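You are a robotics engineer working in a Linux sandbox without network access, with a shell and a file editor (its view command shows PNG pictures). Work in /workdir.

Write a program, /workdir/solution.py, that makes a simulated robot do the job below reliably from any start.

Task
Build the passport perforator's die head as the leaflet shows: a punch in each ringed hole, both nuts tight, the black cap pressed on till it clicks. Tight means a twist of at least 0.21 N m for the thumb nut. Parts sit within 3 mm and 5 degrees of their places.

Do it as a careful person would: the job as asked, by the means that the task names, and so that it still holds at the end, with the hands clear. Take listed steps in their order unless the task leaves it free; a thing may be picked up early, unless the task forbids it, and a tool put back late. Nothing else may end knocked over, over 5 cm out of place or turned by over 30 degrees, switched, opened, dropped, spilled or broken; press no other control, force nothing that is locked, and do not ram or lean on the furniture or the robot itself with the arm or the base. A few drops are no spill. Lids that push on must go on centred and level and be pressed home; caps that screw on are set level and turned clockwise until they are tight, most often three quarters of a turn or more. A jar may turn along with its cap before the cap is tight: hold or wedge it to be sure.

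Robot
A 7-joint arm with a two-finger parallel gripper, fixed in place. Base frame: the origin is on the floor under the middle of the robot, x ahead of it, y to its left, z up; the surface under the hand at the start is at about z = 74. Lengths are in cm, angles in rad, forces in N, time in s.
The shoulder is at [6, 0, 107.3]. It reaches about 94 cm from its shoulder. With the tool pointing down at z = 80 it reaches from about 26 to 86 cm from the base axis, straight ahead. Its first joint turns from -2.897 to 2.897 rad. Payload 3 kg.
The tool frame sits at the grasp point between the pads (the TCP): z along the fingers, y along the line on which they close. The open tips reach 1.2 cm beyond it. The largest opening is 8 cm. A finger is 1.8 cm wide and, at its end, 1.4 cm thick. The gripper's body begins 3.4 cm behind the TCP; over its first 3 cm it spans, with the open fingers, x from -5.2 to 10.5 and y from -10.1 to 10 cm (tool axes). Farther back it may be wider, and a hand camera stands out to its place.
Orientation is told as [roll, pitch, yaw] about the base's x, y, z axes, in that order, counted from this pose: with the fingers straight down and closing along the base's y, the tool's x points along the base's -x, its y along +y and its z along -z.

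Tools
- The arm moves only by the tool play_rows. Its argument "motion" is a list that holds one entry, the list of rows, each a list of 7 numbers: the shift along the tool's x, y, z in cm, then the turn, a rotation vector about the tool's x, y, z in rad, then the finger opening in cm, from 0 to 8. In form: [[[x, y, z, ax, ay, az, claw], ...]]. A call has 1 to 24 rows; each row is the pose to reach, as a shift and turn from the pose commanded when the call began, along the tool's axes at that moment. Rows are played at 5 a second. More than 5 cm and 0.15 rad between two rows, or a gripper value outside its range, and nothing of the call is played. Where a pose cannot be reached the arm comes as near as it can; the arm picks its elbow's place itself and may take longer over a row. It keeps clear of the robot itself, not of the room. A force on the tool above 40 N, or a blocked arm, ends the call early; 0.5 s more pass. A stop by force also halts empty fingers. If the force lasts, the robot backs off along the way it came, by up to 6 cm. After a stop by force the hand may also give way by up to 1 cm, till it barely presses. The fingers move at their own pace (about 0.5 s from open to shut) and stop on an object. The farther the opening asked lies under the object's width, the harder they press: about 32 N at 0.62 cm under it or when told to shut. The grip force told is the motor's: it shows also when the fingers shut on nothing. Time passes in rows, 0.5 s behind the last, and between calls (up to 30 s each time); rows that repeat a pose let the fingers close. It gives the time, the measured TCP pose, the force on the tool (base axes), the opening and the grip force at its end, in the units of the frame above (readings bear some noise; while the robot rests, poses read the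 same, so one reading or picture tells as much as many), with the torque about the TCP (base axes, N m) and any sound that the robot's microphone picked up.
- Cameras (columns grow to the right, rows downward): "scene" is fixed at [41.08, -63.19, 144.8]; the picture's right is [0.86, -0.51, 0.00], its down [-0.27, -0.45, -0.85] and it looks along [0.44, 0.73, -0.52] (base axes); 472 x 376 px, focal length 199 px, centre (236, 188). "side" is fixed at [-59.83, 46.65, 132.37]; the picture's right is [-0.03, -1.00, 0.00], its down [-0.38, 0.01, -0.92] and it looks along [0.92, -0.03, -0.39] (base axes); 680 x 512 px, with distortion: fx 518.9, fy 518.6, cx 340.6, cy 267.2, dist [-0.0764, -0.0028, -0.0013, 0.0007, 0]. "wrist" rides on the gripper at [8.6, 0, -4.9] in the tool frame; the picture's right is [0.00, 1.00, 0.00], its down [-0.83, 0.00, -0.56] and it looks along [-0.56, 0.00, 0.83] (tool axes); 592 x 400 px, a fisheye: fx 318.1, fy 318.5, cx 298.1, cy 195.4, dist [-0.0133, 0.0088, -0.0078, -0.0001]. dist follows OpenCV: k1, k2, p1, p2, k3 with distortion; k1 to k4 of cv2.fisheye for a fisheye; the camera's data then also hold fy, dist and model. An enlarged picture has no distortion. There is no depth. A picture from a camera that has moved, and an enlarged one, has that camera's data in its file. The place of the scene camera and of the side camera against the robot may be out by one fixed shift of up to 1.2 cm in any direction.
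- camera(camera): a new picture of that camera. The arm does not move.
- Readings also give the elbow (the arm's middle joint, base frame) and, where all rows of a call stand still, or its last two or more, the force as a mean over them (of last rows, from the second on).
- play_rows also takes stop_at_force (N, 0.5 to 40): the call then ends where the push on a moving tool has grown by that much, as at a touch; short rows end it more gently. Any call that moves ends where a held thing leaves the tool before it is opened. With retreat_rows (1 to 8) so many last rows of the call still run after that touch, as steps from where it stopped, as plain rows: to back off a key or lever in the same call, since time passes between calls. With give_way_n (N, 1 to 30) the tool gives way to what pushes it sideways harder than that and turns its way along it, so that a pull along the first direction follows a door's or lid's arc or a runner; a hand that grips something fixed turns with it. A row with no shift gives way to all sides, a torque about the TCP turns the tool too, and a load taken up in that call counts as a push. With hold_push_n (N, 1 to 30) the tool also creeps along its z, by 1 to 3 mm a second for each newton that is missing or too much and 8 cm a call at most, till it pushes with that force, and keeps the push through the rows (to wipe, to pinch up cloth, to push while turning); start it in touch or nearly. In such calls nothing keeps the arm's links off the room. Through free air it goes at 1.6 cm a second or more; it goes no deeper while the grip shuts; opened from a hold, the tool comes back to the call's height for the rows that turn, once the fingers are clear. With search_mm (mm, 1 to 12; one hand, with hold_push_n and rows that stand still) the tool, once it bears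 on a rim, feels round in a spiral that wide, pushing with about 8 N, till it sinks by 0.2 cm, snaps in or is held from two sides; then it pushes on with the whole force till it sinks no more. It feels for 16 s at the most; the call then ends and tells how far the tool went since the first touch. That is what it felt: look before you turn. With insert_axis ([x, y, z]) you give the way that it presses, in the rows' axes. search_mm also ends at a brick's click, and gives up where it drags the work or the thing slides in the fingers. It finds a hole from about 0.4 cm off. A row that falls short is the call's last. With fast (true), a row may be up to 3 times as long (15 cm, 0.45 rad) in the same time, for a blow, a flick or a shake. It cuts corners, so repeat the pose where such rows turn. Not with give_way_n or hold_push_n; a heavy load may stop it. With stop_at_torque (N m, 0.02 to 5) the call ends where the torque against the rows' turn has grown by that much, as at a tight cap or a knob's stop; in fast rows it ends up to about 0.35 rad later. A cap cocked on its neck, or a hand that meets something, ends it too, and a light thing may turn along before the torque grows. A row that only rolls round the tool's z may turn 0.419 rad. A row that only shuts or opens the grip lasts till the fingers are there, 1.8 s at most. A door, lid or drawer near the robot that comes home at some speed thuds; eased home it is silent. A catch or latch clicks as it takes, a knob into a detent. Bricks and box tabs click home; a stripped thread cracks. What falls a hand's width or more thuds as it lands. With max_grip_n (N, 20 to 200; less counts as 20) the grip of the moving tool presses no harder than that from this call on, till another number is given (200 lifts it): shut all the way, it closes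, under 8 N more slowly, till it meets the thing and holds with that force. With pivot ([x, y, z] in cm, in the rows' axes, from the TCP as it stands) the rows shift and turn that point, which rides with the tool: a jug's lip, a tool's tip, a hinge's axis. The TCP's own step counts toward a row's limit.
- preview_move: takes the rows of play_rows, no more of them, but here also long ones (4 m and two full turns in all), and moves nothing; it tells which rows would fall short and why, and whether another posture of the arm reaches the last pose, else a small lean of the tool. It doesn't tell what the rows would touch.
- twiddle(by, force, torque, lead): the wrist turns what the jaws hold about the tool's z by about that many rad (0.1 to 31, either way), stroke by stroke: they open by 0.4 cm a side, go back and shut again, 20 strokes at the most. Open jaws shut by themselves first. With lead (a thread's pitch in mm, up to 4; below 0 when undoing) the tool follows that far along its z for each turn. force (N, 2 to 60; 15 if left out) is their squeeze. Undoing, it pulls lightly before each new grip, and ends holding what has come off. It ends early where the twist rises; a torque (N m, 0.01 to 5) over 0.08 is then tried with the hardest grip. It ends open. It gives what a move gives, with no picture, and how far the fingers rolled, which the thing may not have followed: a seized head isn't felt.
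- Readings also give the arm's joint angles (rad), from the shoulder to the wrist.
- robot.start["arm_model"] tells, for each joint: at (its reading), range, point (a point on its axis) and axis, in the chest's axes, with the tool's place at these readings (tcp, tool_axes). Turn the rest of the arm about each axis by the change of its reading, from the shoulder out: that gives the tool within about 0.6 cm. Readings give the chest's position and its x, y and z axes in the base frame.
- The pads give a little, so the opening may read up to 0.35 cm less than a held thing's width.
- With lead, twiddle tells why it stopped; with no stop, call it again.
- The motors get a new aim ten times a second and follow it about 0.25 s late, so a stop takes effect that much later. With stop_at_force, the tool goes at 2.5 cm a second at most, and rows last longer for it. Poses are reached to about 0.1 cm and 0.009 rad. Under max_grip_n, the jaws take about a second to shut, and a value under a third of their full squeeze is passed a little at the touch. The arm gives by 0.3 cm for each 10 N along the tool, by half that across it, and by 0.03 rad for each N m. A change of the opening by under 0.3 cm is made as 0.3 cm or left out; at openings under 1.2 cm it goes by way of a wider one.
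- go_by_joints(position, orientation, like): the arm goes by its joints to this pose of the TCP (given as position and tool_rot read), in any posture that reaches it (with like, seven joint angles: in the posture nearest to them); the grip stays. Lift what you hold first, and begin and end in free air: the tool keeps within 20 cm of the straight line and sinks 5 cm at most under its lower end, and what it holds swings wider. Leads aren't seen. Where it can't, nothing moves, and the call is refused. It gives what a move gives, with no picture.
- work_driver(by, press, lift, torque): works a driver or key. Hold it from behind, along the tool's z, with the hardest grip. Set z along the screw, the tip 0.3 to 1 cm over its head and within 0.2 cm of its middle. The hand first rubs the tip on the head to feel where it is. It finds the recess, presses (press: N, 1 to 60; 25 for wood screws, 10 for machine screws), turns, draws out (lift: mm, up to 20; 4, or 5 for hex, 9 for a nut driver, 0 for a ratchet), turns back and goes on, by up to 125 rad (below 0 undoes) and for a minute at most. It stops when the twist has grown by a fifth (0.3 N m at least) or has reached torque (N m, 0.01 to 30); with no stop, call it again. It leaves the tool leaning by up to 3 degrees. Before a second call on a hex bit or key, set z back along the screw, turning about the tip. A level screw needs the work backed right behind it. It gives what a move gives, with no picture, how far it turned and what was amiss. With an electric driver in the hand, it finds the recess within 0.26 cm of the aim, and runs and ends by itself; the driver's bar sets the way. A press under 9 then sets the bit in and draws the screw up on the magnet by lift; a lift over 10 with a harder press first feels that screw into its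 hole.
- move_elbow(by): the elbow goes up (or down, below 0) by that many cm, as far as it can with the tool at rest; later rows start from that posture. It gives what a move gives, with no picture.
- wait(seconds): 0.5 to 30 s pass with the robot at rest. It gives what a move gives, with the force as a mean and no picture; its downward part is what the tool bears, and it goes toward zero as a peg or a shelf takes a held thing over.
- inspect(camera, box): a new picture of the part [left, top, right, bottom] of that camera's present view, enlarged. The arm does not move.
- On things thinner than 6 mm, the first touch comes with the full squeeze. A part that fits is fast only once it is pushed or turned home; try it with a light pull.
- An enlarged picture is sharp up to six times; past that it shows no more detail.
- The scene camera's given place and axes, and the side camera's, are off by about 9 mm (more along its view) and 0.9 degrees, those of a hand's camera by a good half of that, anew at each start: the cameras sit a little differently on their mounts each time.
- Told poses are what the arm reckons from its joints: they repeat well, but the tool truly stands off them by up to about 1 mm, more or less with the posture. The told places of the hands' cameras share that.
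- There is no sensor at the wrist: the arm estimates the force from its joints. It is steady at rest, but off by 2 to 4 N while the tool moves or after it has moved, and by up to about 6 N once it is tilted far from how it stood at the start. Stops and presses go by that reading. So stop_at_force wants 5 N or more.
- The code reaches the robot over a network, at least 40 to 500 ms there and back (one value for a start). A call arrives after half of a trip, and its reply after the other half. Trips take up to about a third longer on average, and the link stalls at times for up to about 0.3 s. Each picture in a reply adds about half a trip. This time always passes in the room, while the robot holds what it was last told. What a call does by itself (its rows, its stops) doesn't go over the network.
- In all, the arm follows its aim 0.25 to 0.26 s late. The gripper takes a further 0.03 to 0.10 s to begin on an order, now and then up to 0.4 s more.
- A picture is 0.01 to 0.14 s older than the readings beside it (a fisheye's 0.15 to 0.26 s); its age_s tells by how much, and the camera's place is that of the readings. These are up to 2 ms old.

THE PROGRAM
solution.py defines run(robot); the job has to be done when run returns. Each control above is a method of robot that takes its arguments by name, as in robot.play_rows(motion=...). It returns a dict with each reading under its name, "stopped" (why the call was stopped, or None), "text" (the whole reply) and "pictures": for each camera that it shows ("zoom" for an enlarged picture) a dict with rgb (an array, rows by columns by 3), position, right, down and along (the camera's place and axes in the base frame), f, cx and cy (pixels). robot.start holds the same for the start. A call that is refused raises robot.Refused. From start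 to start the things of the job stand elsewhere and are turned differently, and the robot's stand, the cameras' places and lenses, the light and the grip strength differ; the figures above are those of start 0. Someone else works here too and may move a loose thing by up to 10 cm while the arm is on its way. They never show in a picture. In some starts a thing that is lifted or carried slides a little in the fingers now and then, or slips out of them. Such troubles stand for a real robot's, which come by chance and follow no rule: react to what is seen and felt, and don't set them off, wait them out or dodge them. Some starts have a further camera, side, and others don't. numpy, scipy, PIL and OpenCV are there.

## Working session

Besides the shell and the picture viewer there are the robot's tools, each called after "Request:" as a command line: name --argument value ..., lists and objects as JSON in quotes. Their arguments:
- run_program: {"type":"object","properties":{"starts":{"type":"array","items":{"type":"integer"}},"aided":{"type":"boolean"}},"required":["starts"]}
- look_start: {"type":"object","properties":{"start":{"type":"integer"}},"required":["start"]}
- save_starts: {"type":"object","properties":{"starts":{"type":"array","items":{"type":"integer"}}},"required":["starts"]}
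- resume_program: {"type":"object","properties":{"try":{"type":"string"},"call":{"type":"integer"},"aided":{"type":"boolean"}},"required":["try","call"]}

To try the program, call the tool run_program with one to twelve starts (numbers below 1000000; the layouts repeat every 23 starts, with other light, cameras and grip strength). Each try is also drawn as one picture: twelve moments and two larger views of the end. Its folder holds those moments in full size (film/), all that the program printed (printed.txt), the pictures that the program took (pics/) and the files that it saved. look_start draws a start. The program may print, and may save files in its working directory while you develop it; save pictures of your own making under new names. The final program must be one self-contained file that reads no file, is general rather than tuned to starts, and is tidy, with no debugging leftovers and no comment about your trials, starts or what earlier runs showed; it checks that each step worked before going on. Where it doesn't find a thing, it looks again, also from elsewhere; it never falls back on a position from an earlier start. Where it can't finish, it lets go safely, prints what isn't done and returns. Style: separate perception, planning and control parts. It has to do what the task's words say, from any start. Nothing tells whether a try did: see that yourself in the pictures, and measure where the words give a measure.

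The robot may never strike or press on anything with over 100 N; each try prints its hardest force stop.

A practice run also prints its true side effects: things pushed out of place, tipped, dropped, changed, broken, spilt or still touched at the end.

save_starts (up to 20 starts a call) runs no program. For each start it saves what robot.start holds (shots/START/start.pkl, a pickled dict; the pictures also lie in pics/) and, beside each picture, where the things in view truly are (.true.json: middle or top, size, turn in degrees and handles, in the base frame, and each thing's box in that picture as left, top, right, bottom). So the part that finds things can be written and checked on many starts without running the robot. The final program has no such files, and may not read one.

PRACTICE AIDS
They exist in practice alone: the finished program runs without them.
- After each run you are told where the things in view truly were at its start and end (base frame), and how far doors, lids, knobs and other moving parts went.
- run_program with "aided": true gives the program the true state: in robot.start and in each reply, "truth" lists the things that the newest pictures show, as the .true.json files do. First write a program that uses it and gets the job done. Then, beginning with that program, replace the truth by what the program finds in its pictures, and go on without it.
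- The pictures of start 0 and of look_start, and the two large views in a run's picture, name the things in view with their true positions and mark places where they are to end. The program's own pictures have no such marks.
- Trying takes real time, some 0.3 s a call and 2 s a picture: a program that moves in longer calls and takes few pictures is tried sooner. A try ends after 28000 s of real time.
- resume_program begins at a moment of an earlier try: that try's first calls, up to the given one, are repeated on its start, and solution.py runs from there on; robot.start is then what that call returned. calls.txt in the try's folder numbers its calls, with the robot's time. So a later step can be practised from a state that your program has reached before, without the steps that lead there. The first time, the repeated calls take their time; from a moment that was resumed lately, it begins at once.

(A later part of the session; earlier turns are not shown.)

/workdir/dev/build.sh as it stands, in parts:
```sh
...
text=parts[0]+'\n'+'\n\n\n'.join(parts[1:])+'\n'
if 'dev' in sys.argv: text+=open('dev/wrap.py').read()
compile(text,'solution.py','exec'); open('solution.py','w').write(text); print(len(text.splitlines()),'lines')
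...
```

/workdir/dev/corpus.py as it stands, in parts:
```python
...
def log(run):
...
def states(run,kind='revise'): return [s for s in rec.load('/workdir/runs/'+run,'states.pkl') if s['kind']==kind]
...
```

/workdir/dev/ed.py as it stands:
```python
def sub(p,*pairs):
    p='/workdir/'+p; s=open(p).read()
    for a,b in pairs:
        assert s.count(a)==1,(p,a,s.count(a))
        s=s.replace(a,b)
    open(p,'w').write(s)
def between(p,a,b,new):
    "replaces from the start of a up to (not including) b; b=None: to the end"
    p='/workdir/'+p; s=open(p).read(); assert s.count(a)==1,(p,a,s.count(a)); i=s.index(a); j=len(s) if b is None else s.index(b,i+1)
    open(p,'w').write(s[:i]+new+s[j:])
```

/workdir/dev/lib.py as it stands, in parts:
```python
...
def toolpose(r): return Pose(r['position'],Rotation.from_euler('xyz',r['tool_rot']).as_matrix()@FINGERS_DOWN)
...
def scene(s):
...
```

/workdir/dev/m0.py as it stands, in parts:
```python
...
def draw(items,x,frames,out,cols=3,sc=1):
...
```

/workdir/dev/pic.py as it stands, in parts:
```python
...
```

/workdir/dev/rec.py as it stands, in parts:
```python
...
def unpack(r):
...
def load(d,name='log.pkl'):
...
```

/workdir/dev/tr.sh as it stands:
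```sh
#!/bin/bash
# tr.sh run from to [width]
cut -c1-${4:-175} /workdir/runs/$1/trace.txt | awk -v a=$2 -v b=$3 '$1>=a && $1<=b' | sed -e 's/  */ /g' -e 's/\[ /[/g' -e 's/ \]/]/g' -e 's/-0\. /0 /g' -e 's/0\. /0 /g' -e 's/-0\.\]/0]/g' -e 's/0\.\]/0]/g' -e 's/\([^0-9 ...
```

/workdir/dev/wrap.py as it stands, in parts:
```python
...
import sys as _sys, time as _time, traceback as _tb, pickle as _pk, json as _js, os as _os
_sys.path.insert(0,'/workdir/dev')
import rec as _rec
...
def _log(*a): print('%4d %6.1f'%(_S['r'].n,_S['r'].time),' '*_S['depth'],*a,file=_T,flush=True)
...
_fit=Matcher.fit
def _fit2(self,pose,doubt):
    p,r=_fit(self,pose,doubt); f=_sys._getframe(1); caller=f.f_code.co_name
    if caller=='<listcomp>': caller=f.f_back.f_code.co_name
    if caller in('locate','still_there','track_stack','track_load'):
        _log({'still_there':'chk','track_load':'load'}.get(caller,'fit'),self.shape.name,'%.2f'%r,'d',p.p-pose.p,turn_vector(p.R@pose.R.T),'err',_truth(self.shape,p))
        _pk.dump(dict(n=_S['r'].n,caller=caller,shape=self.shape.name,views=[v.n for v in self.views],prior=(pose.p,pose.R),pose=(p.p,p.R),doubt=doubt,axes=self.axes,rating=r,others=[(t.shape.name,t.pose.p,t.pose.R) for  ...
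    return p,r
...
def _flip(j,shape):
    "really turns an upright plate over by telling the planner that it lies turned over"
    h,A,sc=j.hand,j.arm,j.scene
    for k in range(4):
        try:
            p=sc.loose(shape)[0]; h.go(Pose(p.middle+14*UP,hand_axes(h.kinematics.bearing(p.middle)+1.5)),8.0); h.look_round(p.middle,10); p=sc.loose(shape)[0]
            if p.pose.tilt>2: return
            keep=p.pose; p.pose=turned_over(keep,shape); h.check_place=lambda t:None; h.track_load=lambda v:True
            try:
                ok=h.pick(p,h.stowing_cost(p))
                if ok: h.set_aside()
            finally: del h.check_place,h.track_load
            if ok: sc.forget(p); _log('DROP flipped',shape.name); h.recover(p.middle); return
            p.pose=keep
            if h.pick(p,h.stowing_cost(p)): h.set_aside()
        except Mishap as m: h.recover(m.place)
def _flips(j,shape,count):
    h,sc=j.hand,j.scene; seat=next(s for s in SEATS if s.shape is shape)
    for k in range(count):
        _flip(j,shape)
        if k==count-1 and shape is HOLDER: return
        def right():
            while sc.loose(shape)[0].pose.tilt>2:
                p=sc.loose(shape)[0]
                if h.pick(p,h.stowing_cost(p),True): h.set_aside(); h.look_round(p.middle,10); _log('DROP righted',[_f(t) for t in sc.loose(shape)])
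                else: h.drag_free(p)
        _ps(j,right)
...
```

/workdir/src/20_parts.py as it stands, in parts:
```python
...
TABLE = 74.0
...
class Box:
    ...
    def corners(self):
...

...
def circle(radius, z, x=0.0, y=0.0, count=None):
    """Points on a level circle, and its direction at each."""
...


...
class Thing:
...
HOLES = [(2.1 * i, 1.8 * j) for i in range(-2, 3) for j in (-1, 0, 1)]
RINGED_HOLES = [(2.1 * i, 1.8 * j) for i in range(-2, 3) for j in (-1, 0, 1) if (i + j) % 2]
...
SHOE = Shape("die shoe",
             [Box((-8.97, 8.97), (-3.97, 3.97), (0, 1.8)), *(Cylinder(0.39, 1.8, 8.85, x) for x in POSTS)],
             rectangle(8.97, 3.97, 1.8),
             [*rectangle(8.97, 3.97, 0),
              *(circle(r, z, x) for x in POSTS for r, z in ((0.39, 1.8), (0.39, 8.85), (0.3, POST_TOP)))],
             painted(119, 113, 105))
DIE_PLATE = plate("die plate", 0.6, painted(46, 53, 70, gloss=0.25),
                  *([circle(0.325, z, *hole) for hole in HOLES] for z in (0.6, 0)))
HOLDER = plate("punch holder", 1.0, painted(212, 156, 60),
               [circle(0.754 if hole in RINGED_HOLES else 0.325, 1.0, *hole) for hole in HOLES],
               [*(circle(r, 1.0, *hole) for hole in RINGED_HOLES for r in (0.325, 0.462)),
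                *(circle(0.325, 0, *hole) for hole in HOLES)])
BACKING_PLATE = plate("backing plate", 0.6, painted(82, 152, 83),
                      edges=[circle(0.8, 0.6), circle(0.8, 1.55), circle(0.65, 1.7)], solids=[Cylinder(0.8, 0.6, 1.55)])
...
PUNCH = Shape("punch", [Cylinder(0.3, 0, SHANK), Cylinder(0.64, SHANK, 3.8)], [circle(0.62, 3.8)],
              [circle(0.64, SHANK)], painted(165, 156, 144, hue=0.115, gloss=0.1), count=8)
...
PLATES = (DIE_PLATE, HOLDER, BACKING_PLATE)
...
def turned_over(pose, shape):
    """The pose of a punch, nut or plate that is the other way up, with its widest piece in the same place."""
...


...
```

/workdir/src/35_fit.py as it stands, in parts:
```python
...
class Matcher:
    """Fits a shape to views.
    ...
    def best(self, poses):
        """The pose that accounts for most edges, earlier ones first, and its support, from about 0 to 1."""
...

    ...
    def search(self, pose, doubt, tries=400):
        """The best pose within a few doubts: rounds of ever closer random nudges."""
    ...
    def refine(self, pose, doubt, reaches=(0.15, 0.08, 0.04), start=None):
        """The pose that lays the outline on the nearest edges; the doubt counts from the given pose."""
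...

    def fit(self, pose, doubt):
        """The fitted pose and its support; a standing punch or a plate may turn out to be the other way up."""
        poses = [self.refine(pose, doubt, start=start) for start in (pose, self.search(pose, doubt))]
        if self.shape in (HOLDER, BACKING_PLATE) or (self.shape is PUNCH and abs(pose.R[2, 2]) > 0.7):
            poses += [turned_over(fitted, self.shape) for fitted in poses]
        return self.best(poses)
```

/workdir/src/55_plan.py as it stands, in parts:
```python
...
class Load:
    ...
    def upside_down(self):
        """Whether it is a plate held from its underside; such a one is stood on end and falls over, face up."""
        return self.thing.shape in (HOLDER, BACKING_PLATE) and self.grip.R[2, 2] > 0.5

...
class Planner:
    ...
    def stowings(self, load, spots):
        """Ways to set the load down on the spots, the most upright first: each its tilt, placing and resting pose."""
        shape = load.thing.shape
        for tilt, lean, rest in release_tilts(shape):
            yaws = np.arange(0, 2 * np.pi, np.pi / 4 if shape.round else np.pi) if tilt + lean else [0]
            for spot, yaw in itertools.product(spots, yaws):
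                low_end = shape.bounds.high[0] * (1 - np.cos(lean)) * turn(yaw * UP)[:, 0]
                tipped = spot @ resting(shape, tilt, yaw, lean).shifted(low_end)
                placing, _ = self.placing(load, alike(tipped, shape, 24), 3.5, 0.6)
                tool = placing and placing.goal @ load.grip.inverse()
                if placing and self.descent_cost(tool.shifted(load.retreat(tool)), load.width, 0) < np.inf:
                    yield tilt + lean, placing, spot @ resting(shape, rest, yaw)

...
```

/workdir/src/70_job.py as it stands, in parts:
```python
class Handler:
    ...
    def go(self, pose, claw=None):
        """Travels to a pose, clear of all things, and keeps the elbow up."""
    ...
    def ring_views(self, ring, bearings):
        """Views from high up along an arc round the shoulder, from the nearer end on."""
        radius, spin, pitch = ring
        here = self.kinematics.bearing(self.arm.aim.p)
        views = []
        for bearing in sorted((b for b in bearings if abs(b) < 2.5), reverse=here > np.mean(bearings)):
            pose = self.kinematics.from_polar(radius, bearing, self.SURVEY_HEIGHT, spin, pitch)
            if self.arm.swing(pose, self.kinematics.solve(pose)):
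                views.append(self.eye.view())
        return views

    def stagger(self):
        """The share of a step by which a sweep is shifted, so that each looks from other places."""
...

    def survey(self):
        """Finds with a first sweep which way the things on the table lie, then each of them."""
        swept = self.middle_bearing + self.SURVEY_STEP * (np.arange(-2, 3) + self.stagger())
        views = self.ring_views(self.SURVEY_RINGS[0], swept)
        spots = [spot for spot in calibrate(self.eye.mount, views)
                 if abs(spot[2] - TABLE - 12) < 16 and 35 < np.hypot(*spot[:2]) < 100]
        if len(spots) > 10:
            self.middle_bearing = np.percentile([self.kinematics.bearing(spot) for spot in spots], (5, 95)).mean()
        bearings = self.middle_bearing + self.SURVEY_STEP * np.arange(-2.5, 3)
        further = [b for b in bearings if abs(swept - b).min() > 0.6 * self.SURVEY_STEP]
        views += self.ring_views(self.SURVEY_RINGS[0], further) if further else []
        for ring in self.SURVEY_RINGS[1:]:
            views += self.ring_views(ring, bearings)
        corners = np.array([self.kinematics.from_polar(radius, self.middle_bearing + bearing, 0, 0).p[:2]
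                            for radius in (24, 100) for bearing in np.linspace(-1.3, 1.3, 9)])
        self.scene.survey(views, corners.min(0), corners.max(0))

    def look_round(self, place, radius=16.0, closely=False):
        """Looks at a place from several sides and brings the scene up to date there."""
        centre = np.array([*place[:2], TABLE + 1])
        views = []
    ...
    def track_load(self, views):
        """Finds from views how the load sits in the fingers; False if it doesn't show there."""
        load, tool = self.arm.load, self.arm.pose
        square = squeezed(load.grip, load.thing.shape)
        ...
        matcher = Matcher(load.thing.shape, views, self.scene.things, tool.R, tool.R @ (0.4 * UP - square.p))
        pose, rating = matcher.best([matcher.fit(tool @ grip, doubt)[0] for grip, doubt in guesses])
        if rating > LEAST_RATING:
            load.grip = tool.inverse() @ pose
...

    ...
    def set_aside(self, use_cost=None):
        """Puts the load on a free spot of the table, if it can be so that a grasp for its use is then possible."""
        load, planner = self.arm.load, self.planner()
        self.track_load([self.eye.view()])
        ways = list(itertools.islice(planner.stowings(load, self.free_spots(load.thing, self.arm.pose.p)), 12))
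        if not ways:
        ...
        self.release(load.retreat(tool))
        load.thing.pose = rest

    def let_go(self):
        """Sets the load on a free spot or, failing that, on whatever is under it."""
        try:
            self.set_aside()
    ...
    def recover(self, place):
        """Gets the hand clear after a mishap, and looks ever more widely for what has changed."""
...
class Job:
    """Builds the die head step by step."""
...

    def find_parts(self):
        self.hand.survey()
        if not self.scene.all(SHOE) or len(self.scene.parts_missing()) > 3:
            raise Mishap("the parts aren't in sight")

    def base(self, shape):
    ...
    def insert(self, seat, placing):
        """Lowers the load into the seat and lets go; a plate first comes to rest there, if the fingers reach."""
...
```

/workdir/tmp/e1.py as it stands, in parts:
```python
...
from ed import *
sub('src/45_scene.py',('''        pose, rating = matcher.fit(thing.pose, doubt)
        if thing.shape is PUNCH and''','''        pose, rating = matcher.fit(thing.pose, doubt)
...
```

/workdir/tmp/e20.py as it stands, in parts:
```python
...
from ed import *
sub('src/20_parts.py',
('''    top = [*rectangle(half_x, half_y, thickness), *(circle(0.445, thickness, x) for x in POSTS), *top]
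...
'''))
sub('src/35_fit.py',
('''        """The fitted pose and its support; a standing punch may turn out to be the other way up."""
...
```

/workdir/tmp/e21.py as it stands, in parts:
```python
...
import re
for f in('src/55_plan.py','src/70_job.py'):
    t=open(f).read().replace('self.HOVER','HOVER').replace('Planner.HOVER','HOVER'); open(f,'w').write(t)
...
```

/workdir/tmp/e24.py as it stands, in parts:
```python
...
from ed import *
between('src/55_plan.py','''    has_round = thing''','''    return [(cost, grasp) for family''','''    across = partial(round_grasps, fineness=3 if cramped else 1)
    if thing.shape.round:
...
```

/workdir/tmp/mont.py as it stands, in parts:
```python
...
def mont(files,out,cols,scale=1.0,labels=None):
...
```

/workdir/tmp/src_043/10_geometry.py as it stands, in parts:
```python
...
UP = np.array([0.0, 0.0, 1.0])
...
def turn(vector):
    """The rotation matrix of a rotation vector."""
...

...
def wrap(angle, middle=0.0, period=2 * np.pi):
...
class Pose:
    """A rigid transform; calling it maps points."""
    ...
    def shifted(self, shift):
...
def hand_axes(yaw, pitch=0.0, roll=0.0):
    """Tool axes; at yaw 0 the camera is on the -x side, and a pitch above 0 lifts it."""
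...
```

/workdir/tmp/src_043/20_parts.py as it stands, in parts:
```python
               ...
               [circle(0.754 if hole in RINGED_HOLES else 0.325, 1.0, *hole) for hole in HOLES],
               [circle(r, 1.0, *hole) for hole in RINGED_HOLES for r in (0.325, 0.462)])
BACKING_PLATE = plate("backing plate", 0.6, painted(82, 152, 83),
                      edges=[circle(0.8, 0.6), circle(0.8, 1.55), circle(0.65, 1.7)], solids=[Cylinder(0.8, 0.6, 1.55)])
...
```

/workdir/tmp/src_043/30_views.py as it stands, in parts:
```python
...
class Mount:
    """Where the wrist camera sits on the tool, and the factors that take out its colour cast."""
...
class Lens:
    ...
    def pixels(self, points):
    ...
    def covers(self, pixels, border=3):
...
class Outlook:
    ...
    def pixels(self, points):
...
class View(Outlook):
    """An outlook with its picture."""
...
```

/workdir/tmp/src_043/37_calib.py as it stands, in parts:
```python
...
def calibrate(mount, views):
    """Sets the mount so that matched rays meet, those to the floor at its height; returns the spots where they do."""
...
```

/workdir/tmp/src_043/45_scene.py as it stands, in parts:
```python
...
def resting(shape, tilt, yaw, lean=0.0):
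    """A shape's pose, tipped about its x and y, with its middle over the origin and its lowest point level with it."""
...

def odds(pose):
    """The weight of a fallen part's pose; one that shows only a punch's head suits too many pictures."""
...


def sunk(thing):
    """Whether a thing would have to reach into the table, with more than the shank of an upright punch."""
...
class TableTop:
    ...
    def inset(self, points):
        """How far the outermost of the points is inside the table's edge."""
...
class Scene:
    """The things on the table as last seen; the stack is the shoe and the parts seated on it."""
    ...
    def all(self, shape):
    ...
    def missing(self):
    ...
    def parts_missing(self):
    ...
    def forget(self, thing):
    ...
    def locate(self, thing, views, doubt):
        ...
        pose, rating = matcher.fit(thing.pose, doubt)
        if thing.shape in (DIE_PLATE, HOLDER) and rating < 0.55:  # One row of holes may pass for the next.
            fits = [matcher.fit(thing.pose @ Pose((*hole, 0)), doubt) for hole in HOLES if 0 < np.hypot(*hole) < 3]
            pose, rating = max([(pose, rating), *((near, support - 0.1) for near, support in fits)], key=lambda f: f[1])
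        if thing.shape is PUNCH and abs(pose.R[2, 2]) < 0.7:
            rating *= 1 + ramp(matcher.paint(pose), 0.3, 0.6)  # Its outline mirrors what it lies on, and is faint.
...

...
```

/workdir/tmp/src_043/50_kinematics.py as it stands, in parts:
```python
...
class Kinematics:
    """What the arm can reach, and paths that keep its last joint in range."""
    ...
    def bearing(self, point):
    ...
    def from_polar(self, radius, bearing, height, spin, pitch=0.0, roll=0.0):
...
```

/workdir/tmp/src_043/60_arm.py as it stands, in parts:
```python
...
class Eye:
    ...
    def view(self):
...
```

View /workdir/tmp/a.png

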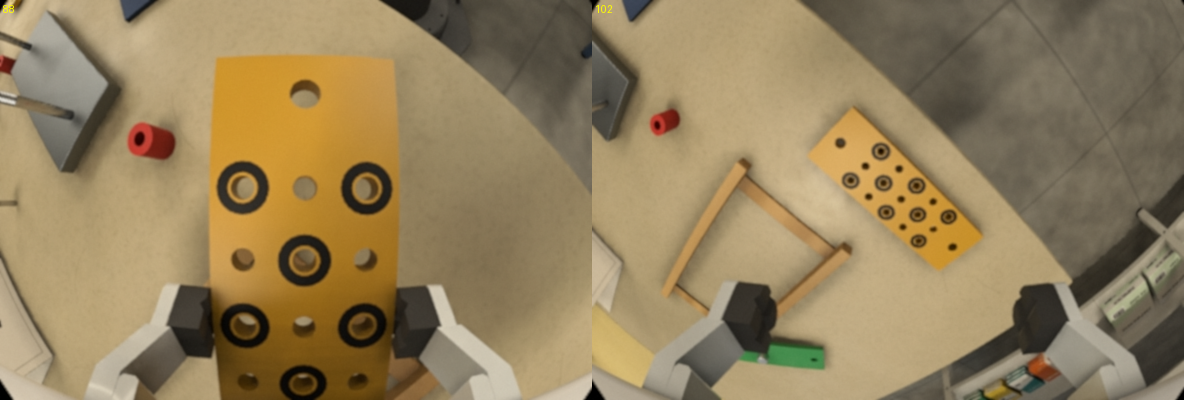

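```bash
cd /workdir && cat > tmp/e25.py <<'EOF'
import sys; sys.path.insert(0,'/workdir/dev')
from ed import *
sub('src/20_parts.py',
('''               [*(circle(r, 1.0, *hole) for hole in RINGED_HOLES for r in (0.325, 0.462)),
                *(circle(0.325, 0, *hole) for hole in HOLES)])
''','''               [circle(r, 1.0, *hole) for hole in RINGED_HOLES for r in (0.325, 0.462)])
'''))
sub('src/35_fit.py',
('a standing punch or a plate may turn out to be the other way up','the backing plate, or a standing punch, may be the other way up'),
('if self.shape in (HOLDER, BACKING_PLATE) or','if self.shape is BACKING_PLATE or'))
sub('src/55_plan.py',
('''        """Whether it is a plate held from its underside; such a one is stood on end and falls over, face up."""
        return self.thing.shape in (HOLDER, BACKING_PLATE) and''','''        """Whether it is the backing plate, held from its underside; it is then stood on end to fall face up."""
        return self.thing.shape is BACKING_PLATE and'''))
EOF
python tmp/e25.py; cat > tmp/s4.py <<'EOF'
"replays a survey and prints the backing plate's candidates: s4.py RUN"
import sys; sys.path.insert(0,'/workdir/dev')
from corpus import *
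run=sys.argv[1]; L=log(run); m=Mount(toolpose(L[0][2]),rec.unpack(L[1][2])['pictures']['wrist']); V=[]
n=min(s['n'] for s in states(run,'step') if s['step']==1)
for c in range(2,n+1):
    if L[c][0]=='camera':
        last=[r for _,kw,r,t in L[:c] if 'position' in r][-1]; V.append(View(list(rec.unpack(L[c][2])['pictures'].values())[0],toolpose(last),last['finger_gap'],m)); V[-1].n=c
S=[s for s in states(run,'step') if s['step']==1][0]; calibrate(m,V[:5])
acc=Scene.accept
def accept(self,shape,rated):
    if shape is BACKING_PLATE:
        for p,r in sorted(rated,key=lambda x:-x[1])[:4]: print('  cand',Thing(shape,p).middle,'tilt %.2f rating %.2f'%(p.tilt,r),'sunk',sunk(Thing(shape,p)))
        print('--')
    acc(self,shape,rated)
Scene.accept=accept
sc=Scene(); sc.survey(V,S['table']['low']-20,S['table']['high']+20); print([s.name for s in sc.missing()])
c=np.array([float(a) for a in sys.argv[2].split(',')]); vs=[v for v in V if v.lens.covers(v.pixels(c),0)]; print([v.n for v in vs])
mont([draw(v,[],1) for v in vs[:4]],'/workdir/tmp/a.png',2,1,[str(v.n) for v in vs[:4]])
EOF
export OMP_NUM_THREADS=1 OPENBLAS_NUM_THREADS=1; timeout 400 python tmp/s4.py 044_start17 1.8,76.5,75.9; grep -h "scene" runs/*_start{17,40,63}/trace.txt | cut -c1-60
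```

```text
  39   37.8  scene 20 missing [] die shoe@[35.03 51.76 74.  
  39   35.3  scene 4 missing ['die shoe', 'punch block', 'sp
  77  107.0  scene 20 missing [] die shoe@[35.05 51.71 74.  
  91  165.6    scene 20 missing [] die shoe@[35.19 51.68 73.
  39   38.0  scene 4 missing ['punch block', 'punch holder',
  41   42.1  scene 20 missing [] die shoe@[35.07 51.77 74.  
  39   39.2  scene 20 missing [] die shoe@[35.05 51.7  74.  
  35   34.1  scene 19 missing ['backing plate'] die shoe@[35
  37   36.4  scene 20 missing [] die shoe@[34.95 51.82 74.  
  37   39.6  scene 20 missing [] die shoe@[35.   51.71 74.  Traceback (most recent call last):
  File "/workdir/tmp/s4.py", line 5, in <module>
    n=min(s['n'] for s in states(run,'step') if s['step']==1)
ValueError: min() iterable argument is empty
```

View /workdir/tmp/a.png

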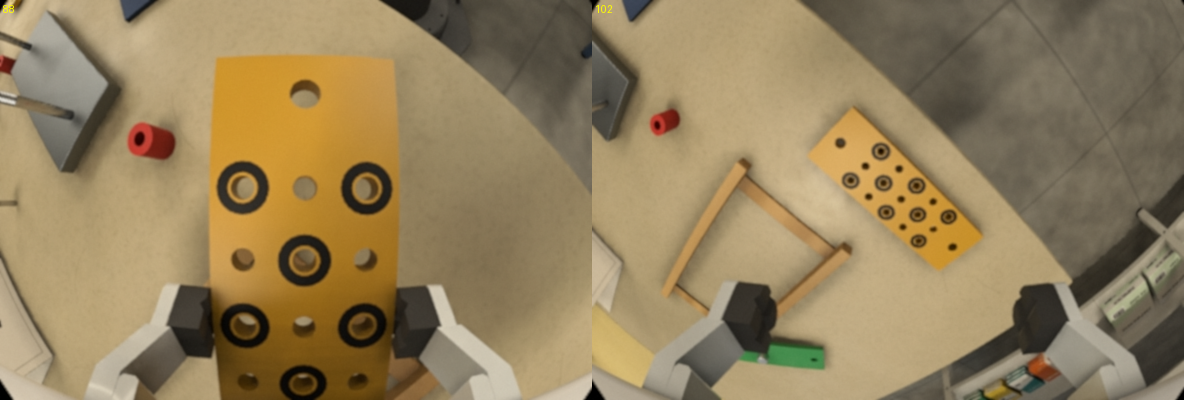

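```bash
cd /workdir && python - <<'EOF'
import sys; sys.path.insert(0,'/workdir/dev')
from ed import *
sub('tmp/s4.py',("n=min(s['n'] for s in states(run,'step') if s['step']==1)","n=int(sys.argv[3])"),("S=[s for s in states(run,'step') if s['step']==1][0]; ",""),("S['table']['low']-20,S['table']['high']+20","np.array([-50,-40.]),np.array([110,110.])"))
EOF
export OMP_NUM_THREADS=1 OPENBLAS_NUM_THREADS=1; timeout 400 python tmp/s4.py 044_start17 1.8,76.5,75.9 35
```

```text
  cand [ 1.946 76.599 75.9  ] tilt 0.13 rating 0.57 sunk False
  cand [ 1.954 76.59  75.906] tilt 0.13 rating 0.57 sunk False
  cand [10.103 56.758 74.808] tilt 3.00 rating 0.20 sunk False
  cand [ 6.404 72.391 74.514] tilt 2.98 rating 0.20 sunk True
--
[]
[11, 33, 35]
```

```bash
cd /workdir && cat dev/rec.py | head -40; cat > tmp/s5.py <<'EOF'
"replays a try's first step on its logged replies: s5.py RUN"
import sys; sys.path.insert(0,'/workdir/dev')
from corpus import *
L=log(sys.argv[1])
class Replay:
    class Refused(Exception): pass
    def __init__(s): s.start=rec.unpack(L[0][2]); s.n=0
    def __getattr__(s,name):
        def f(**k):
            s.n+=1; assert L[s.n][0]==name,(s.n,name,L[s.n][0]); return rec.unpack(L[s.n][2])
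        return f
acc=Scene.accept
def accept(self,shape,rated):
    if shape is BACKING_PLATE:
        for p,r in sorted(rated,key=lambda x:-x[1])[:4]: print('  cand',Thing(shape,p).middle,'tilt %.2f rating %.2f'%(p.tilt,r),'sunk',sunk(Thing(shape,p)))
        print('--')
    acc(self,shape,rated)
Scene.accept=accept
r=Replay(); j=Job(r); print('first bearing',j.hand.middle_bearing); j.hand.survey(); sc=j.scene
print(j.hand.middle_bearing,[s.name for s in sc.missing()],sc.table.low,sc.table.high,sc.table.inset(np.array([1.8,76.5])),sc.hints)
print([round(j.hand.kinematics.bearing(np.array(x[2]['position'])),2) for x in L[:r.n] if x[0]=='go_by_joints'])
EOF
export OMP_NUM_THREADS=1 OPENBLAS_NUM_THREADS=1; timeout 400 python tmp/s5.py 044_start17
```

```text
"dev only: records every call of a try (log.pkl, one pickle after the other)"
import pickle, time, cv2, numpy as np
def pack(r):
    r=dict(r); pics={}
    for k,p in (r.get('pictures') or {}).items():
        p=dict(p); p['rgb']=cv2.imencode('.png',np.ascontiguousarray(p['rgb']),[cv2.IMWRITE_PNG_COMPRESSION,1])[1]; pics[k]=p
    r['pictures']=pics; return r
def unpack(r):
    r=dict(r); r['pictures']={k:dict(p,rgb=cv2.imdecode(p['rgb'],1)) for k,p in r.get('pictures',{}).items()}; return r
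def load(d,name='log.pkl'):
    out=[]
    with open(d+'/'+name,'rb') as f:
        while True:
            try: out.append(pickle.load(f))
            except (EOFError,pickle.UnpicklingError): return out
class Rec:
    def __init__(s,robot):
        s._r=robot; s.start=robot.start; s.Refused=robot.Refused; s._f=open('log.pkl','wb'); s.truth=robot.start.get('truth'); s.n=0; s.time=0; s._put('start',{},robot.start)
    def _put(s,n,kw,r): pickle.dump((n,kw,pack(r),time.time()),s._f); s._f.flush()
    def __getattr__(s,n):
        f=getattr(s._r,n)
        def call(**kw):
            s.n+=1
            try: r=f(**kw)
            except s.Refused as e: s._put(n,kw,{'refused':str(e)}); raise
            s._put(n,kw,r); s.time=r.get('time',s.time); s.truth=r.get('truth',s.truth); return r
        return call
first bearing 0.18350068773730327
  cand [10.017 56.813 74.67 ] tilt 2.87 rating 0.20 sunk False
  cand [ 8.545 56.236 74.73 ] tilt 2.85 rating 0.12 sunk False
  cand [11.136 67.118 75.174] tilt 2.95 rating 0.10 sunk False
  cand [11.968 41.728 73.367] tilt 3.04 rating 0.07 sunk True
--
  cand [ 8.107 71.497 75.57 ] tilt 3.09 rating 0.20 sunk False
  cand [ 7.594 74.11  73.995] tilt 3.00 rating 0.10 sunk True
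  cand [52.716  0.784 72.972] tilt 3.11 rating 0.10 sunk True
  cand [11.968 41.728 73.367] tilt 3.04 rating 0.07 sunk True
--
0.18350068773730327 ['backing plate'] [ 4.102 -9.256] [101.502 103.344] -6.302435395436889 {<lib.Shape object at 0x7ff4485a6fd0>: array([ 8.107, 71.497, 75.57 ])}
[np.float64(-0.56), np.float64(-0.19), np.float64(0.18), np.float64(0.56), np.float64(0.93), np.float64(1.11), np.float64(0.74), np.float64(0.37), np.float64(-0.0), np.float64(-0.37), np.float64(-0.74), np.float64(-0.74), np.float64(-0.37), np.float64(-0.0), np.float64(0.37), np.float64(0.74), np.float64(1.11)]
```

```bash
cd /workdir && cat src/37_calib.py; cat > tmp/s6.py <<'EOF'
"first sweep of each try: number of spots, middle bearing, and the true span of the things' bearings"
import sys; sys.path.insert(0,'/workdir/dev')
from corpus import *
for pre in sys.argv[1:]:
  for d in sorted(glob.glob('/workdir/runs/'+pre+'*')):
    run=d.split('/')[-1]; L=[]
    with open(d+'/log.pkl','rb') as f:
        for _ in range(13): L.append(pickle.load(f))
    m=Mount(toolpose(L[0][2]),rec.unpack(L[1][2])['pictures']['wrist']); V=[]; k=Kinematics(L[0][2])
    for c in range(2,12):
        if L[c][0]=='camera':
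            last=[r for _,kw,r,t in L[:c] if 'position' in r][-1]; V.append(View(list(rec.unpack(L[c][2])['pictures'].values())[0],toolpose(last),last['finger_gap'],m))
    A=calibrate(m,V); sp=[s for s in A if abs(s[2]-TABLE-12)<16 and 35<np.hypot(*s[:2])<100]
    S=[s for s in states(run,'step') if s['step']==1]; b=[k.bearing(t[1]) for t in S[0]['things']] if S else [0]
    print(run,'start %.2f'%k.bearing(toolpose(L[0][2]).p),len(A),len(sp),'mid %.2f'%(np.percentile([k.bearing(s) for s in sp],(5,95)).mean() if sp else 9),'things %.2f %.2f'%(min(b),max(b)),flush=True)
EOF
export OMP_NUM_THREADS=1 OPENBLAS_NUM_THREADS=1; timeout 400 python tmp/s6.py 044 043 041
```

```text
def match_features(views):
    """Rays to the same spots in pairs of views: the two views' numbers and the two rays."""
    sift, matcher = cv2.SIFT_create(500, contrastThreshold=0.02), cv2.BFMatcher()
    found = []
    for view in views:
        keys, looks = sift.detectAndCompute(view.rgb, view.uncovered())
        found.append((view.lens.rays(np.array([key.pt for key in keys]) - 0.25), looks) if len(keys) > 8 else None)
    matches = []
    for i, j in itertools.combinations(range(len(views)), 2):
        if found[i] and found[j] and 5 < views[i].camera.distance(views[j].camera) < 36:
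            pairs = matcher.knnMatch(found[i][1], found[j][1], k=2)
            matches += [(i, j, *found[i][0][best.queryIdx], *found[j][0][best.trainIdx])
                        for best, second in pairs if best.distance < 0.7 * second.distance]
    matches = np.array(matches).reshape(-1, 8)
    return matches[:, 0].astype(int), matches[:, 1].astype(int), matches[:, 2:5], matches[:, 5:]


def centre_on_fingers(mount, views):
    """Shifts the mount so that the fingers, which stand still in all views, show where they are."""
    still = views[0].but(screens=[], rgb=np.median([view.rgb for view in views], axis=0).astype(np.uint8))
    matcher = Matcher(finger_fronts(still.gap), [still], axes=still.camera.R)
    pose, support = matcher.fit(still.tool, (0.25, 0.25, 0.6, 0, 0, 0))
    if support > 0.6:
        mount.pose = mount.pose.shifted(-still.tool.inverse()(pose.p))


def calibrate(mount, views):
    """Sets the mount so that matched rays meet, those to the floor at its height; returns the spots where they do."""
    first, second, first_rays, second_rays = match_features(views)

    def triangulate(on_tool):
        cameras = [view.tool @ on_tool for view in views]
        places, axes = np.array([c.p for c in cameras]), np.array([c.R for c in cameras])
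        a = np.einsum("nij,nj->ni", axes[first], first_rays)
        b = np.einsum("nij,nj->ni", axes[second], second_rays)
        base, normal = places[second] - places[first], np.cross(a, b)
        spread = np.hypot(*(np.linalg.norm(np.cross(base, ray), axis=1) for ray in (a, b)))
        depth = (np.cross(base, b) * normal).sum(1) / (normal * normal).sum(1)
        miss = (base * normal).sum(1) / spread * mount.lens.focal[0]
        return miss, depth, places[first] + a * depth[:, None]

    def errors(change):
        miss, _, spots = triangulate(mount.nominal @ Pose.of(change))
        return np.r_[miss[use], 0.35 * spots[on_floor, 2], 0.3 * change / doubt]

    change = np.zeros(6)
    doubt = np.array([1, 1, 1, 0.02, 0.02, 0.02])
    for scale in (4.0, 1.2, 0.5):
        miss, depth, spots = triangulate(mount.nominal @ Pose.of(change))
        use = (abs(miss) < 4 * scale) & (depth > 5)
        on_floor = use & (abs(spots[:, 2]) < 3 + 2 * scale)
        change = least_squares(errors, change, loss="cauchy", f_scale=scale, x_scale=doubt).x
    mount.pose = mount.nominal @ Pose.of(change)
    centre_on_fingers(mount, views)
    miss, depth, spots = triangulate(mount.pose)
    return spots[(abs(miss) < 0.8) & (depth > 5)]


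def adjust(mount, views, things, doubt):
    """Corrects the mount, by the fingers and by things that stand on the table, and the things' places with it."""
    level = np.array([0.3, 0.3, 0, 0, 0, 0.03])
    fingers = finger_fronts(views[0].gap)
    for reach in (0.35, 0.25, 0.15, 0.1, 0.06):
        blocks = [Matcher(thing.shape, views, [t for t in things if t is not thing]).equations(thing.pose, reach)
                  for thing in things]
        on_hand = np.vstack([Sighting(view, fingers, view.tool, []).equations(min(reach, 0.2)) for view in views[::2]])
        rows = np.vstack(blocks + [on_hand])
        slopes = np.c_[rows[:, 6:12] * doubt, block_diag(*(block[:, :6] * level for block in blocks), on_hand[:, :0])]
        steps = robust_step(slopes, rows[:, 12], np.zeros(slopes.shape[1])).reshape(-1, 6)
        mount.pose = mount.pose @ Pose.of(steps[0] * doubt)
        for thing, step in zip(things, steps[1:]):
            thing.pose = thing.pose.nudged(step * level)
044_start0 start 0.65 113 81 mid 0.91 things 0.27 1.59
044_start12 start 0.60 109 101 mid 0.96 things 0.34 1.64
044_start17 start 0.18 57 5 mid 0.87 things 0.00 0.00
044_start2 start 0.60 75 73 mid 0.87 things 0.06 1.65
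044_start3 start 1.50 87 80 mid 0.96 things 0.00 0.00
044_start8 start 0.98 100 91 mid 0.86 things 0.05 1.31
043_start70 start 1.21 124 112 mid 1.07 things 0.38 1.61
043_start71 start 1.18 117 95 mid 0.93 things 0.10 1.27
043_start72 start 0.18 38 20 mid 0.72 things 0.22 1.33
043_start73 start -0.02 85 40 mid 0.70 things 0.23 1.26
043_start74 start -0.19 69 35 mid 0.54 things -0.03 1.11
043_start75 start 0.39 68 58 mid 1.04 things 0.13 1.49
043_start76 start -0.26 72 38 mid 0.44 things -0.03 1.20
043_start77 start 0.24 72 51 mid 0.67 things 0.05 1.28
043_start78 start -0.14 81 23 mid 0.69 things 0.33 1.36
043_start79 start 1.17 131 110 mid 0.92 things -0.05 1.32
041_start60 start 0.24 100 93 mid 0.11 things -0.70 0.52
041_start61 start 0.02 100 90 mid 0.47 things -0.15 1.25
041_start62 start 0.85 118 113 mid 0.99 things 0.20 1.35
041_start63 start 0.77 84 79 mid 1.04 things 0.46 1.62
041_start64 start 0.89 101 77 mid 0.73 things 0.03 1.30
041_start65 start 0.19 85 66 mid 0.72 things 0.14 1.28
041_start66 start 0.56 116 114 mid 0.73 things 0.11 1.15
041_start67 start 0.65 94 86 mid 0.85 things 0.17 1.38
041_start68 start 0.05 93 82 mid 0.63 things -0.02 1.10
041_start69 start 0.62 107 98 mid 0.91 things 0.27 1.36
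```

```bash
cd /workdir && grep -h " scene " runs/0{3,4}*/trace.txt | awk '{print $4}' | sort | uniq -c | tr '\n' ';'; echo; grep " scene 1[0-9] " runs/0{3,4}*/trace.txt | cut -c1-110; for s in 2 8; do dev/tr.sh 044_start$s 50 200 150 | grep "release\|fit backing\|revised" | cut -c1-130; done
```

```text
      1 19;    110 20;      1 4;
runs/044_start17/trace.txt:  35   34.1  scene 19 missing ['backing plate'] die shoe@[35.04 51.74 74.  ] punch 
 59 137.8 > release [10.22 -.39 4.04]
 72 163.2 revised: gone | new backing plate@[7.71 67.97 75.67]T3.13 err [.01 -.04 .1] | missing []
 74 180.6 fit backing plate .92 d [.12 -.02 -.04] [.02 0 0] err [.13 -.05 .05]
 83 217.1 > release [-7.87 -6.53 4.05]
 95 239.7 fit backing plate .42 d [.51 .48 .5] [2.38 2. 0] err [-3.16 -2.59 -1.07]
 95 239.7 revised: gone | new | missing []
 97 246.6 fit backing plate .44 d [-.05 -.08 .1] [.01 0 0] err [-3.2 -2.66 -.97]
 115 283.2 revised: gone | new backing plate@[15.91 66.72 73.9] err [.01 .02 -.13] | missing []
 125 312.5 fit backing plate .78 d [-.01 0 .05] [-.02 -.02 0] err [-.01 .03 -.07]
 125 312.5 revised: gone | new | missing []
 139 358.6 > release [7.07 -7.39 4.04]
 152 385.1 revised: gone | new backing plate@[5.5 65.3 75.66]T3.14 err [0 0 .09] | missing []
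 155 405.0 fit backing plate .91 d [-.01 0 .05] [0 0 0] err [0 0 .14]
 166 442.3 > release [7.14 -6.23 5.59]
 178 467.2 fit backing plate .51 d [.1 -.1 .51] [2.37 -2.06 0] err [1.25 -1.04 -1.07]
 178 467.2 revised: gone | new | missing []
 180 476.6 fit backing plate .61 d [-.52 .44 .13] [0 -.01 0] err [.74 -.6 -.93]
 188 499.4 > release [0 0 6.]
 200 524.1 fit backing plate .76 d [-.01 .07 -.06] [0 0 0] err [-.03 0 -.09]
 200 524.1 revised: gone | new | missing []
 62 148.5 > release [-8.28 -6. 4.05]
 75 173.5 revised: gone | new backing plate@[20.1 76.45 75.6]T3.12 err [.01 .04 -.08] | missing []
 78 186.8 fit backing plate .91 d [.13 .07 .03] [.01 .01 0] err [.13 .12 -.05]
 88 209.7 > release [0 0 6.]
 100 232.7 fit backing plate .83 d [-.05 -.01 1.66] [2.6 1.75 .01] err [.05 .04 -.02]
 100 232.7 revised: gone | new | missing []
 106 251.4 fit backing plate .91 d [.09 .05 -.03] [.01 .01 0] err [.14 .1 -.04]
 115 281.3 > release [-8.57 -5.84 3.66]
 127 304.8 fit backing plate .35 d [.14 -.14 .54] [2.57 1.75 -.01] err [-4.76 -3.22 -1.03]
 127 304.8 revised: gone | new | missing []
 141 342.3 fit backing plate .35 d [.17 .2 -.14] [.04 .02 0] err [-5.41 -3.69 -1.18]
 141 342.3 revised: gone | new | missing []
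 157 387.9 fit backing plate .33 d [.34 .49 .09] [-.02 -.01 0] err [-5.66 -3.83 -1.08]
 157 387.9 revised: gone | new | missing []
 173 434.2 fit backing plate .31 d [.38 .43 -.08] [-.01 -.02 0] err [-6.07 -4.1 -1.16]
 173 434.2 revised: gone | new | missing []
 189 476.3 fit backing plate .27 d [-.09 .18 0] [.04 .02 0] err [-6.77 -4.59 -1.16]
 189 476.3 revised: gone backing plate@[20.61 73.72 74.41]T3.10 | new backing plate@[27.34 78.5 73.94] err [.03 .01 -.09] | missin
```

```bash
cd /workdir && export OMP_NUM_THREADS=1 OPENBLAS_NUM_THREADS=1; dev/tr.sh 044_start8 78 90 170 | grep -v " chk \| swung"; timeout 100 python dev/pic.py 044_start8 78,84 1
```

```text
 78 186.8 fit backing plate .91 d [.13 .07 .03] [.01 .01 0] err [.13 .12 -.05]
 78 186.8 > take backing plate@[20.23 76.52 75.63]T3.14 w5.6 [20.22 76.52 76.66]/[.65 -.6 0]
 80 194.3 feel e [.01 .04 .01] 
 81 195.9 fingers .0 5.58
 82 198.4 feel e [0 .09 -.01] 
 83 199.7 > set_aside
 84 199.7 load backing plate .28 d [.04 .03 .02] [-.01 0 0] err [.2 .12 .01]
 84 199.7 load backing plate .29 d [-.1 -.08 .03] [-.01 0 0] err [.09 -.02 .02]
 84 199.7 load backing plate .61 d [-.1 -.09 -.21] [2.49 1.91 .05] err [.04 0 1.34]
 85 202.2 went [19.66 72.85 81.78]/[.59 -.56 .01] e [-.01 -.03 -.01] q [-.14 1.62 -.79 1.54]
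 86 207.0 feel e [.05 .04 .86] stopped in row 20: the force on the tool changed b
 88 209.7 feel e [.01 -.02 .84] stopped in row 4: the force on the tool changed by
 88 209.7 > release [0 0 6.]
 89 210.8 fingers 6.6 6.58
 90 212.3 > look_round [19.49 72.76 74.78] 10
```

View /workdir/tmp/a.png

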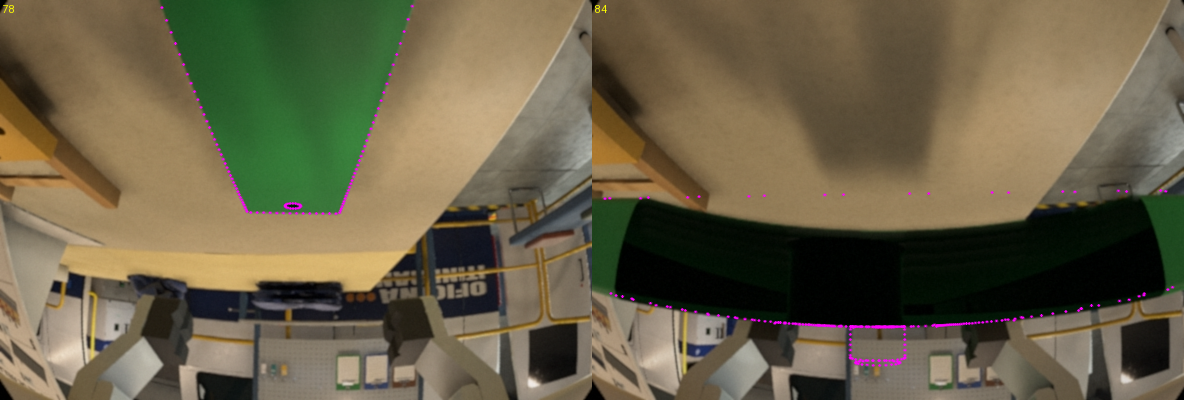

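```bash
cd /workdir && cat > tmp/e26.py <<'EOF'
import sys; sys.path.insert(0,'/workdir/dev')
from ed import *
between('src/35_fit.py','''    def fit(self, pose, doubt):''',None,'''    def fit(self, pose, doubt, either_way=True):
        """The fitted pose and its support; the backing plate, or a standing punch, may be the other way up."""
        poses = [self.refine(pose, doubt, start=start) for start in (pose, self.search(pose, doubt))]
        if either_way and (self.shape is BACKING_PLATE or (self.shape is PUNCH and abs(pose.R[2, 2]) > 0.7)):
            poses += [turned_over(fitted, self.shape) for fitted in poses]
        return self.best(poses)
''')
sub('src/45_scene.py',
('''        if thing.shape in (DIE_PLATE, HOLDER) and rating < 0.55:  # One row of holes may pass for the next.
            fits = [matcher.fit(thing.pose @ Pose((*hole, 0)), doubt) for hole in HOLES if 0 < np.hypot(*hole) < 3]
            pose, rating = max([(pose, rating), *((near, support - 0.1) for near, support in fits)], key=lambda f: f[1])
''','''        if thing.shape in PLATES and rating < 0.65:
            rivals = [(rival, support - 0.1) for rival, support in shifted_fits(matcher, pose, doubt)]
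            pose, rating = max([(pose, rating), *rivals], key=lambda fit: fit[1])
'''),
('''def odds(pose):''','''def shifted_fits(matcher, pose, doubt):
    """Further fits of a plate: its long edges also suit a pose that is off lengthwise, its holes one a row off."""
    lengthwise = Matcher(matcher.shape, matcher.views, matcher.others, pose.R)
    roughs = [lengthwise.search(pose, (3.0, 0, 0, 0, 0, 0))]
    if matcher.shape is not BACKING_PLATE:
        roughs += [pose @ Pose((*hole, 0)) for hole in HOLES if 0 < np.hypot(*hole) < 3]
    return [matcher.fit(rough, doubt) for rough in roughs]


def odds(pose):'''))
sub('src/55_plan.py',
('''                low_end = shape.bounds.high[0] * (1 - np.cos(lean)) * turn(yaw * UP)[:, 0]
                tipped = spot @ resting(shape, tilt, yaw, lean).shifted(low_end)
''','''                fall = shape.bounds.high[0] * (1 - np.cos(lean)) + 3.0 * load.upside_down
                tipped = spot @ resting(shape, tilt, yaw, lean).shifted(fall * turn(yaw * UP)[:, 0])
'''))
sub('src/70_job.py',
('''        pose, rating = matcher.best([matcher.fit(tool @ grip, doubt)[0] for grip, doubt in guesses])
''','''        fits = [matcher.fit(tool @ grip, doubt, either_way=load.thing.shape.round) for grip, doubt in guesses]
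        pose, rating = matcher.best([pose for pose, _ in fits])
'''),
('''        self.track_load([self.eye.view()])
        ways =''','''        if not load.upside_down:
            self.track_load([self.eye.view()])
        ways ='''),
('''        load.thing.pose = rest
''','''        load.thing.pose = rest
        if load.upside_down:
            self.scene.forget(load.thing)
            self.look_round(rest.p)
'''),
('''        swept = self.middle_bearing + self.SURVEY_STEP * (np.arange(-2, 3) + self.stagger())
        views = self.ring_views(self.SURVEY_RINGS[0], swept)
        spots = [spot for spot in calibrate(self.eye.mount, views)
                 if abs(spot[2] - TABLE - 12) < 16 and 35 < np.hypot(*spot[:2]) < 100]
        if len(spots) > 10:
            self.middle_bearing = np.percentile([self.kinematics.bearing(spot) for spot in spots], (5, 95)).mean()
        bearings = self.middle_bearing + self.SURVEY_STEP * np.arange(-2.5, 3)
        further = [b for b in bearings if abs(swept - b).min() > 0.6 * self.SURVEY_STEP]
''','''        self.rise_to_sweep()
        swept, views = self.first_sweep()
        bearings = self.middle_bearing + self.SURVEY_STEP * np.arange(-2.5, 3)
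        further = [b for b in bearings if abs(swept - b).min() > 0.6 * self.SURVEY_STEP]
'''),
('''    def survey(self):
        """Finds with a first sweep which way the things on the table lie, then each of them."""
''','''    def rise_to_sweep(self):
        """Goes up to the height of the sweeps, clear of the things that are known."""
        if self.scene.things:
            here = self.kinematics.bearing(self.arm.aim.p)
            self.go(self.kinematics.from_polar(50, here, self.SURVEY_HEIGHT, -1.0, 0.3), 8.0)

    def first_sweep(self):
        """Finds which way the things lie, with a wider sweep if few show; gives the bearings swept and the views."""
        first = self.middle_bearing + self.SURVEY_STEP * self.stagger()
        swept, views = np.zeros(0), []
        for steps in ((-2, -1, 0, 1, 2), (-3, 3), (-4, 4)):
            bearings = first + self.SURVEY_STEP * np.array(steps)
            swept, views = np.r_[swept, bearings], views + self.ring_views(self.SURVEY_RINGS[0], bearings)
            spots = [spot for spot in calibrate(self.eye.mount, views)
                     if abs(spot[2] - TABLE - 12) < 16 and 35 < np.hypot(*spot[:2]) < 100]
            if len(spots) > 15:
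                self.middle_bearing = np.percentile([self.kinematics.bearing(spot) for spot in spots], (5, 95)).mean()
                break
        return swept, views

    def survey(self):
        """Looks over the whole table and finds the things on it."""
'''),
('''        self.scene.survey(views, corners.min(0), corners.max(0))
''','''        self.scene.survey(views, corners.min(0), corners.max(0))
        found = [self.kinematics.bearing(thing.middle) for thing in self.scene.things]
        if found:
            self.middle_bearing = (min(found) + max(found)) / 2
'''),
('''        here = self.kinematics.bearing(self.arm.aim.p)
        self.go(self.kinematics.from_polar(50, here, self.SURVEY_HEIGHT, -1.0, 0.3), 8.0)
        views = [view for ring''','''        self.rise_to_sweep()
        views = [view for ring'''),
('''    def find_parts(self):
        self.hand.survey()
        if not self.scene.all(SHOE) or len(self.scene.parts_missing()) > 3:
''','''    def find_parts(self):
        """Surveys the table; a few parts may stay unseen for now, but not before they were looked for again."""
        self.hand.survey()
        if not self.scene.all(SHOE) or len(self.scene.parts_missing()) > (3 if self.hand.sweeps > 1 else 0):
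'''))
sub('dev/wrap.py',
("def _fit2(self,pose,doubt):\n    p,r=_fit(self,pose,doubt);","def _fit2(self,pose,doubt,**k):\n    p,r=_fit(self,pose,doubt,**k);"),
("h.go(Pose(p.middle+14*UP,hand_axes(h.kinematics.bearing(p.middle)+1.5)),8.0); ",""),
("            if ok: sc.forget(p); _log('DROP flipped',shape.name); h.recover(p.middle); return\n","            if ok: _log('DROP flipped',shape.name); return\n"),
("h.set_aside(); h.look_round(p.middle,10); _log('DROP righted'","h.set_aside(); _log('DROP righted'"),
("        if k==count-1 and shape is HOLDER: return\n","        if k==count-1: return\n"))
EOF
python tmp/e26.py; dev/build.sh dev; awk 'length>120' src/*.py; cat src/30_views.py | sed -n 1,60p
```

```text
2681 lines
# =====================================================================================
# Perception
# =====================================================================================


class Mount:
    """Where the wrist camera sits on the tool, and the factors that take out its colour cast."""

    def __init__(self, tool, picture):
        axes = np.array([picture["right"], picture["down"], picture["along"]]).T
        self.nominal = tool.inverse() @ Pose(picture["position"], Rotation.from_matrix(axes).as_matrix())
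        self.pose = self.nominal
        self.lens = Lens(picture)
        self.balance = np.ones(3, np.float32)


class Lens:
    """Maps between a picture's pixels and directions in the camera's frame."""

    def __init__(self, picture):
        self.focal = np.array([picture["f"], picture.get("fy", picture["f"])])
        self.centre = np.array([picture["cx"], picture["cy"]])
        self.size = np.array(picture["rgb"].shape[1::-1])
        self.fisheye = np.array(picture["dist"]) if picture.get("model") == "fisheye" else None

    def pixels(self, points):
        side, depth = points[..., :2], points[..., 2:]
        if self.fisheye is None:
            return side / np.maximum(depth, 1e-3) * self.focal + self.centre
        radius = np.hypot(side[..., :1], side[..., 1:]) + 1e-9
        angle = np.minimum(np.arctan2(radius, depth), 1.4)
        bent = angle * np.polyval([*self.fisheye[::-1], 1], angle * angle)
        return side * (bent / radius) * self.focal + self.centre

    def rays(self, pixels):
        flat = (pixels - self.centre) / self.focal
        if self.fisheye is not None:
            flat = cv2.fisheye.undistortPoints(flat[None], np.eye(3), self.fisheye)[0]
        return unit(np.c_[flat, np.ones(len(flat))])

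    def covers(self, pixels, border=3):
        return ((pixels >= border) & (pixels < self.size - 1 - border)).all(-1)


class Outlook:
    """What the wrist camera can see from a pose of the hand, past the fingers and their load."""

    def __init__(self, tool, gap, mount, load=None):
        self.tool, self.gap, self.mount, self.lens = tool, gap, mount, mount.lens
        self.screens = finger_boxes(gap) + HAND_BOXES[:1]
        self.carried = [Thing(load.thing.shape, tool @ load.grip)] if load else []

    @property
    def camera(self):
        return self.tool @ self.mount.pose

    def pixels(self, points):
        return self.lens.pixels(self.camera.inverse()(points))

    def shows(self, points):
```

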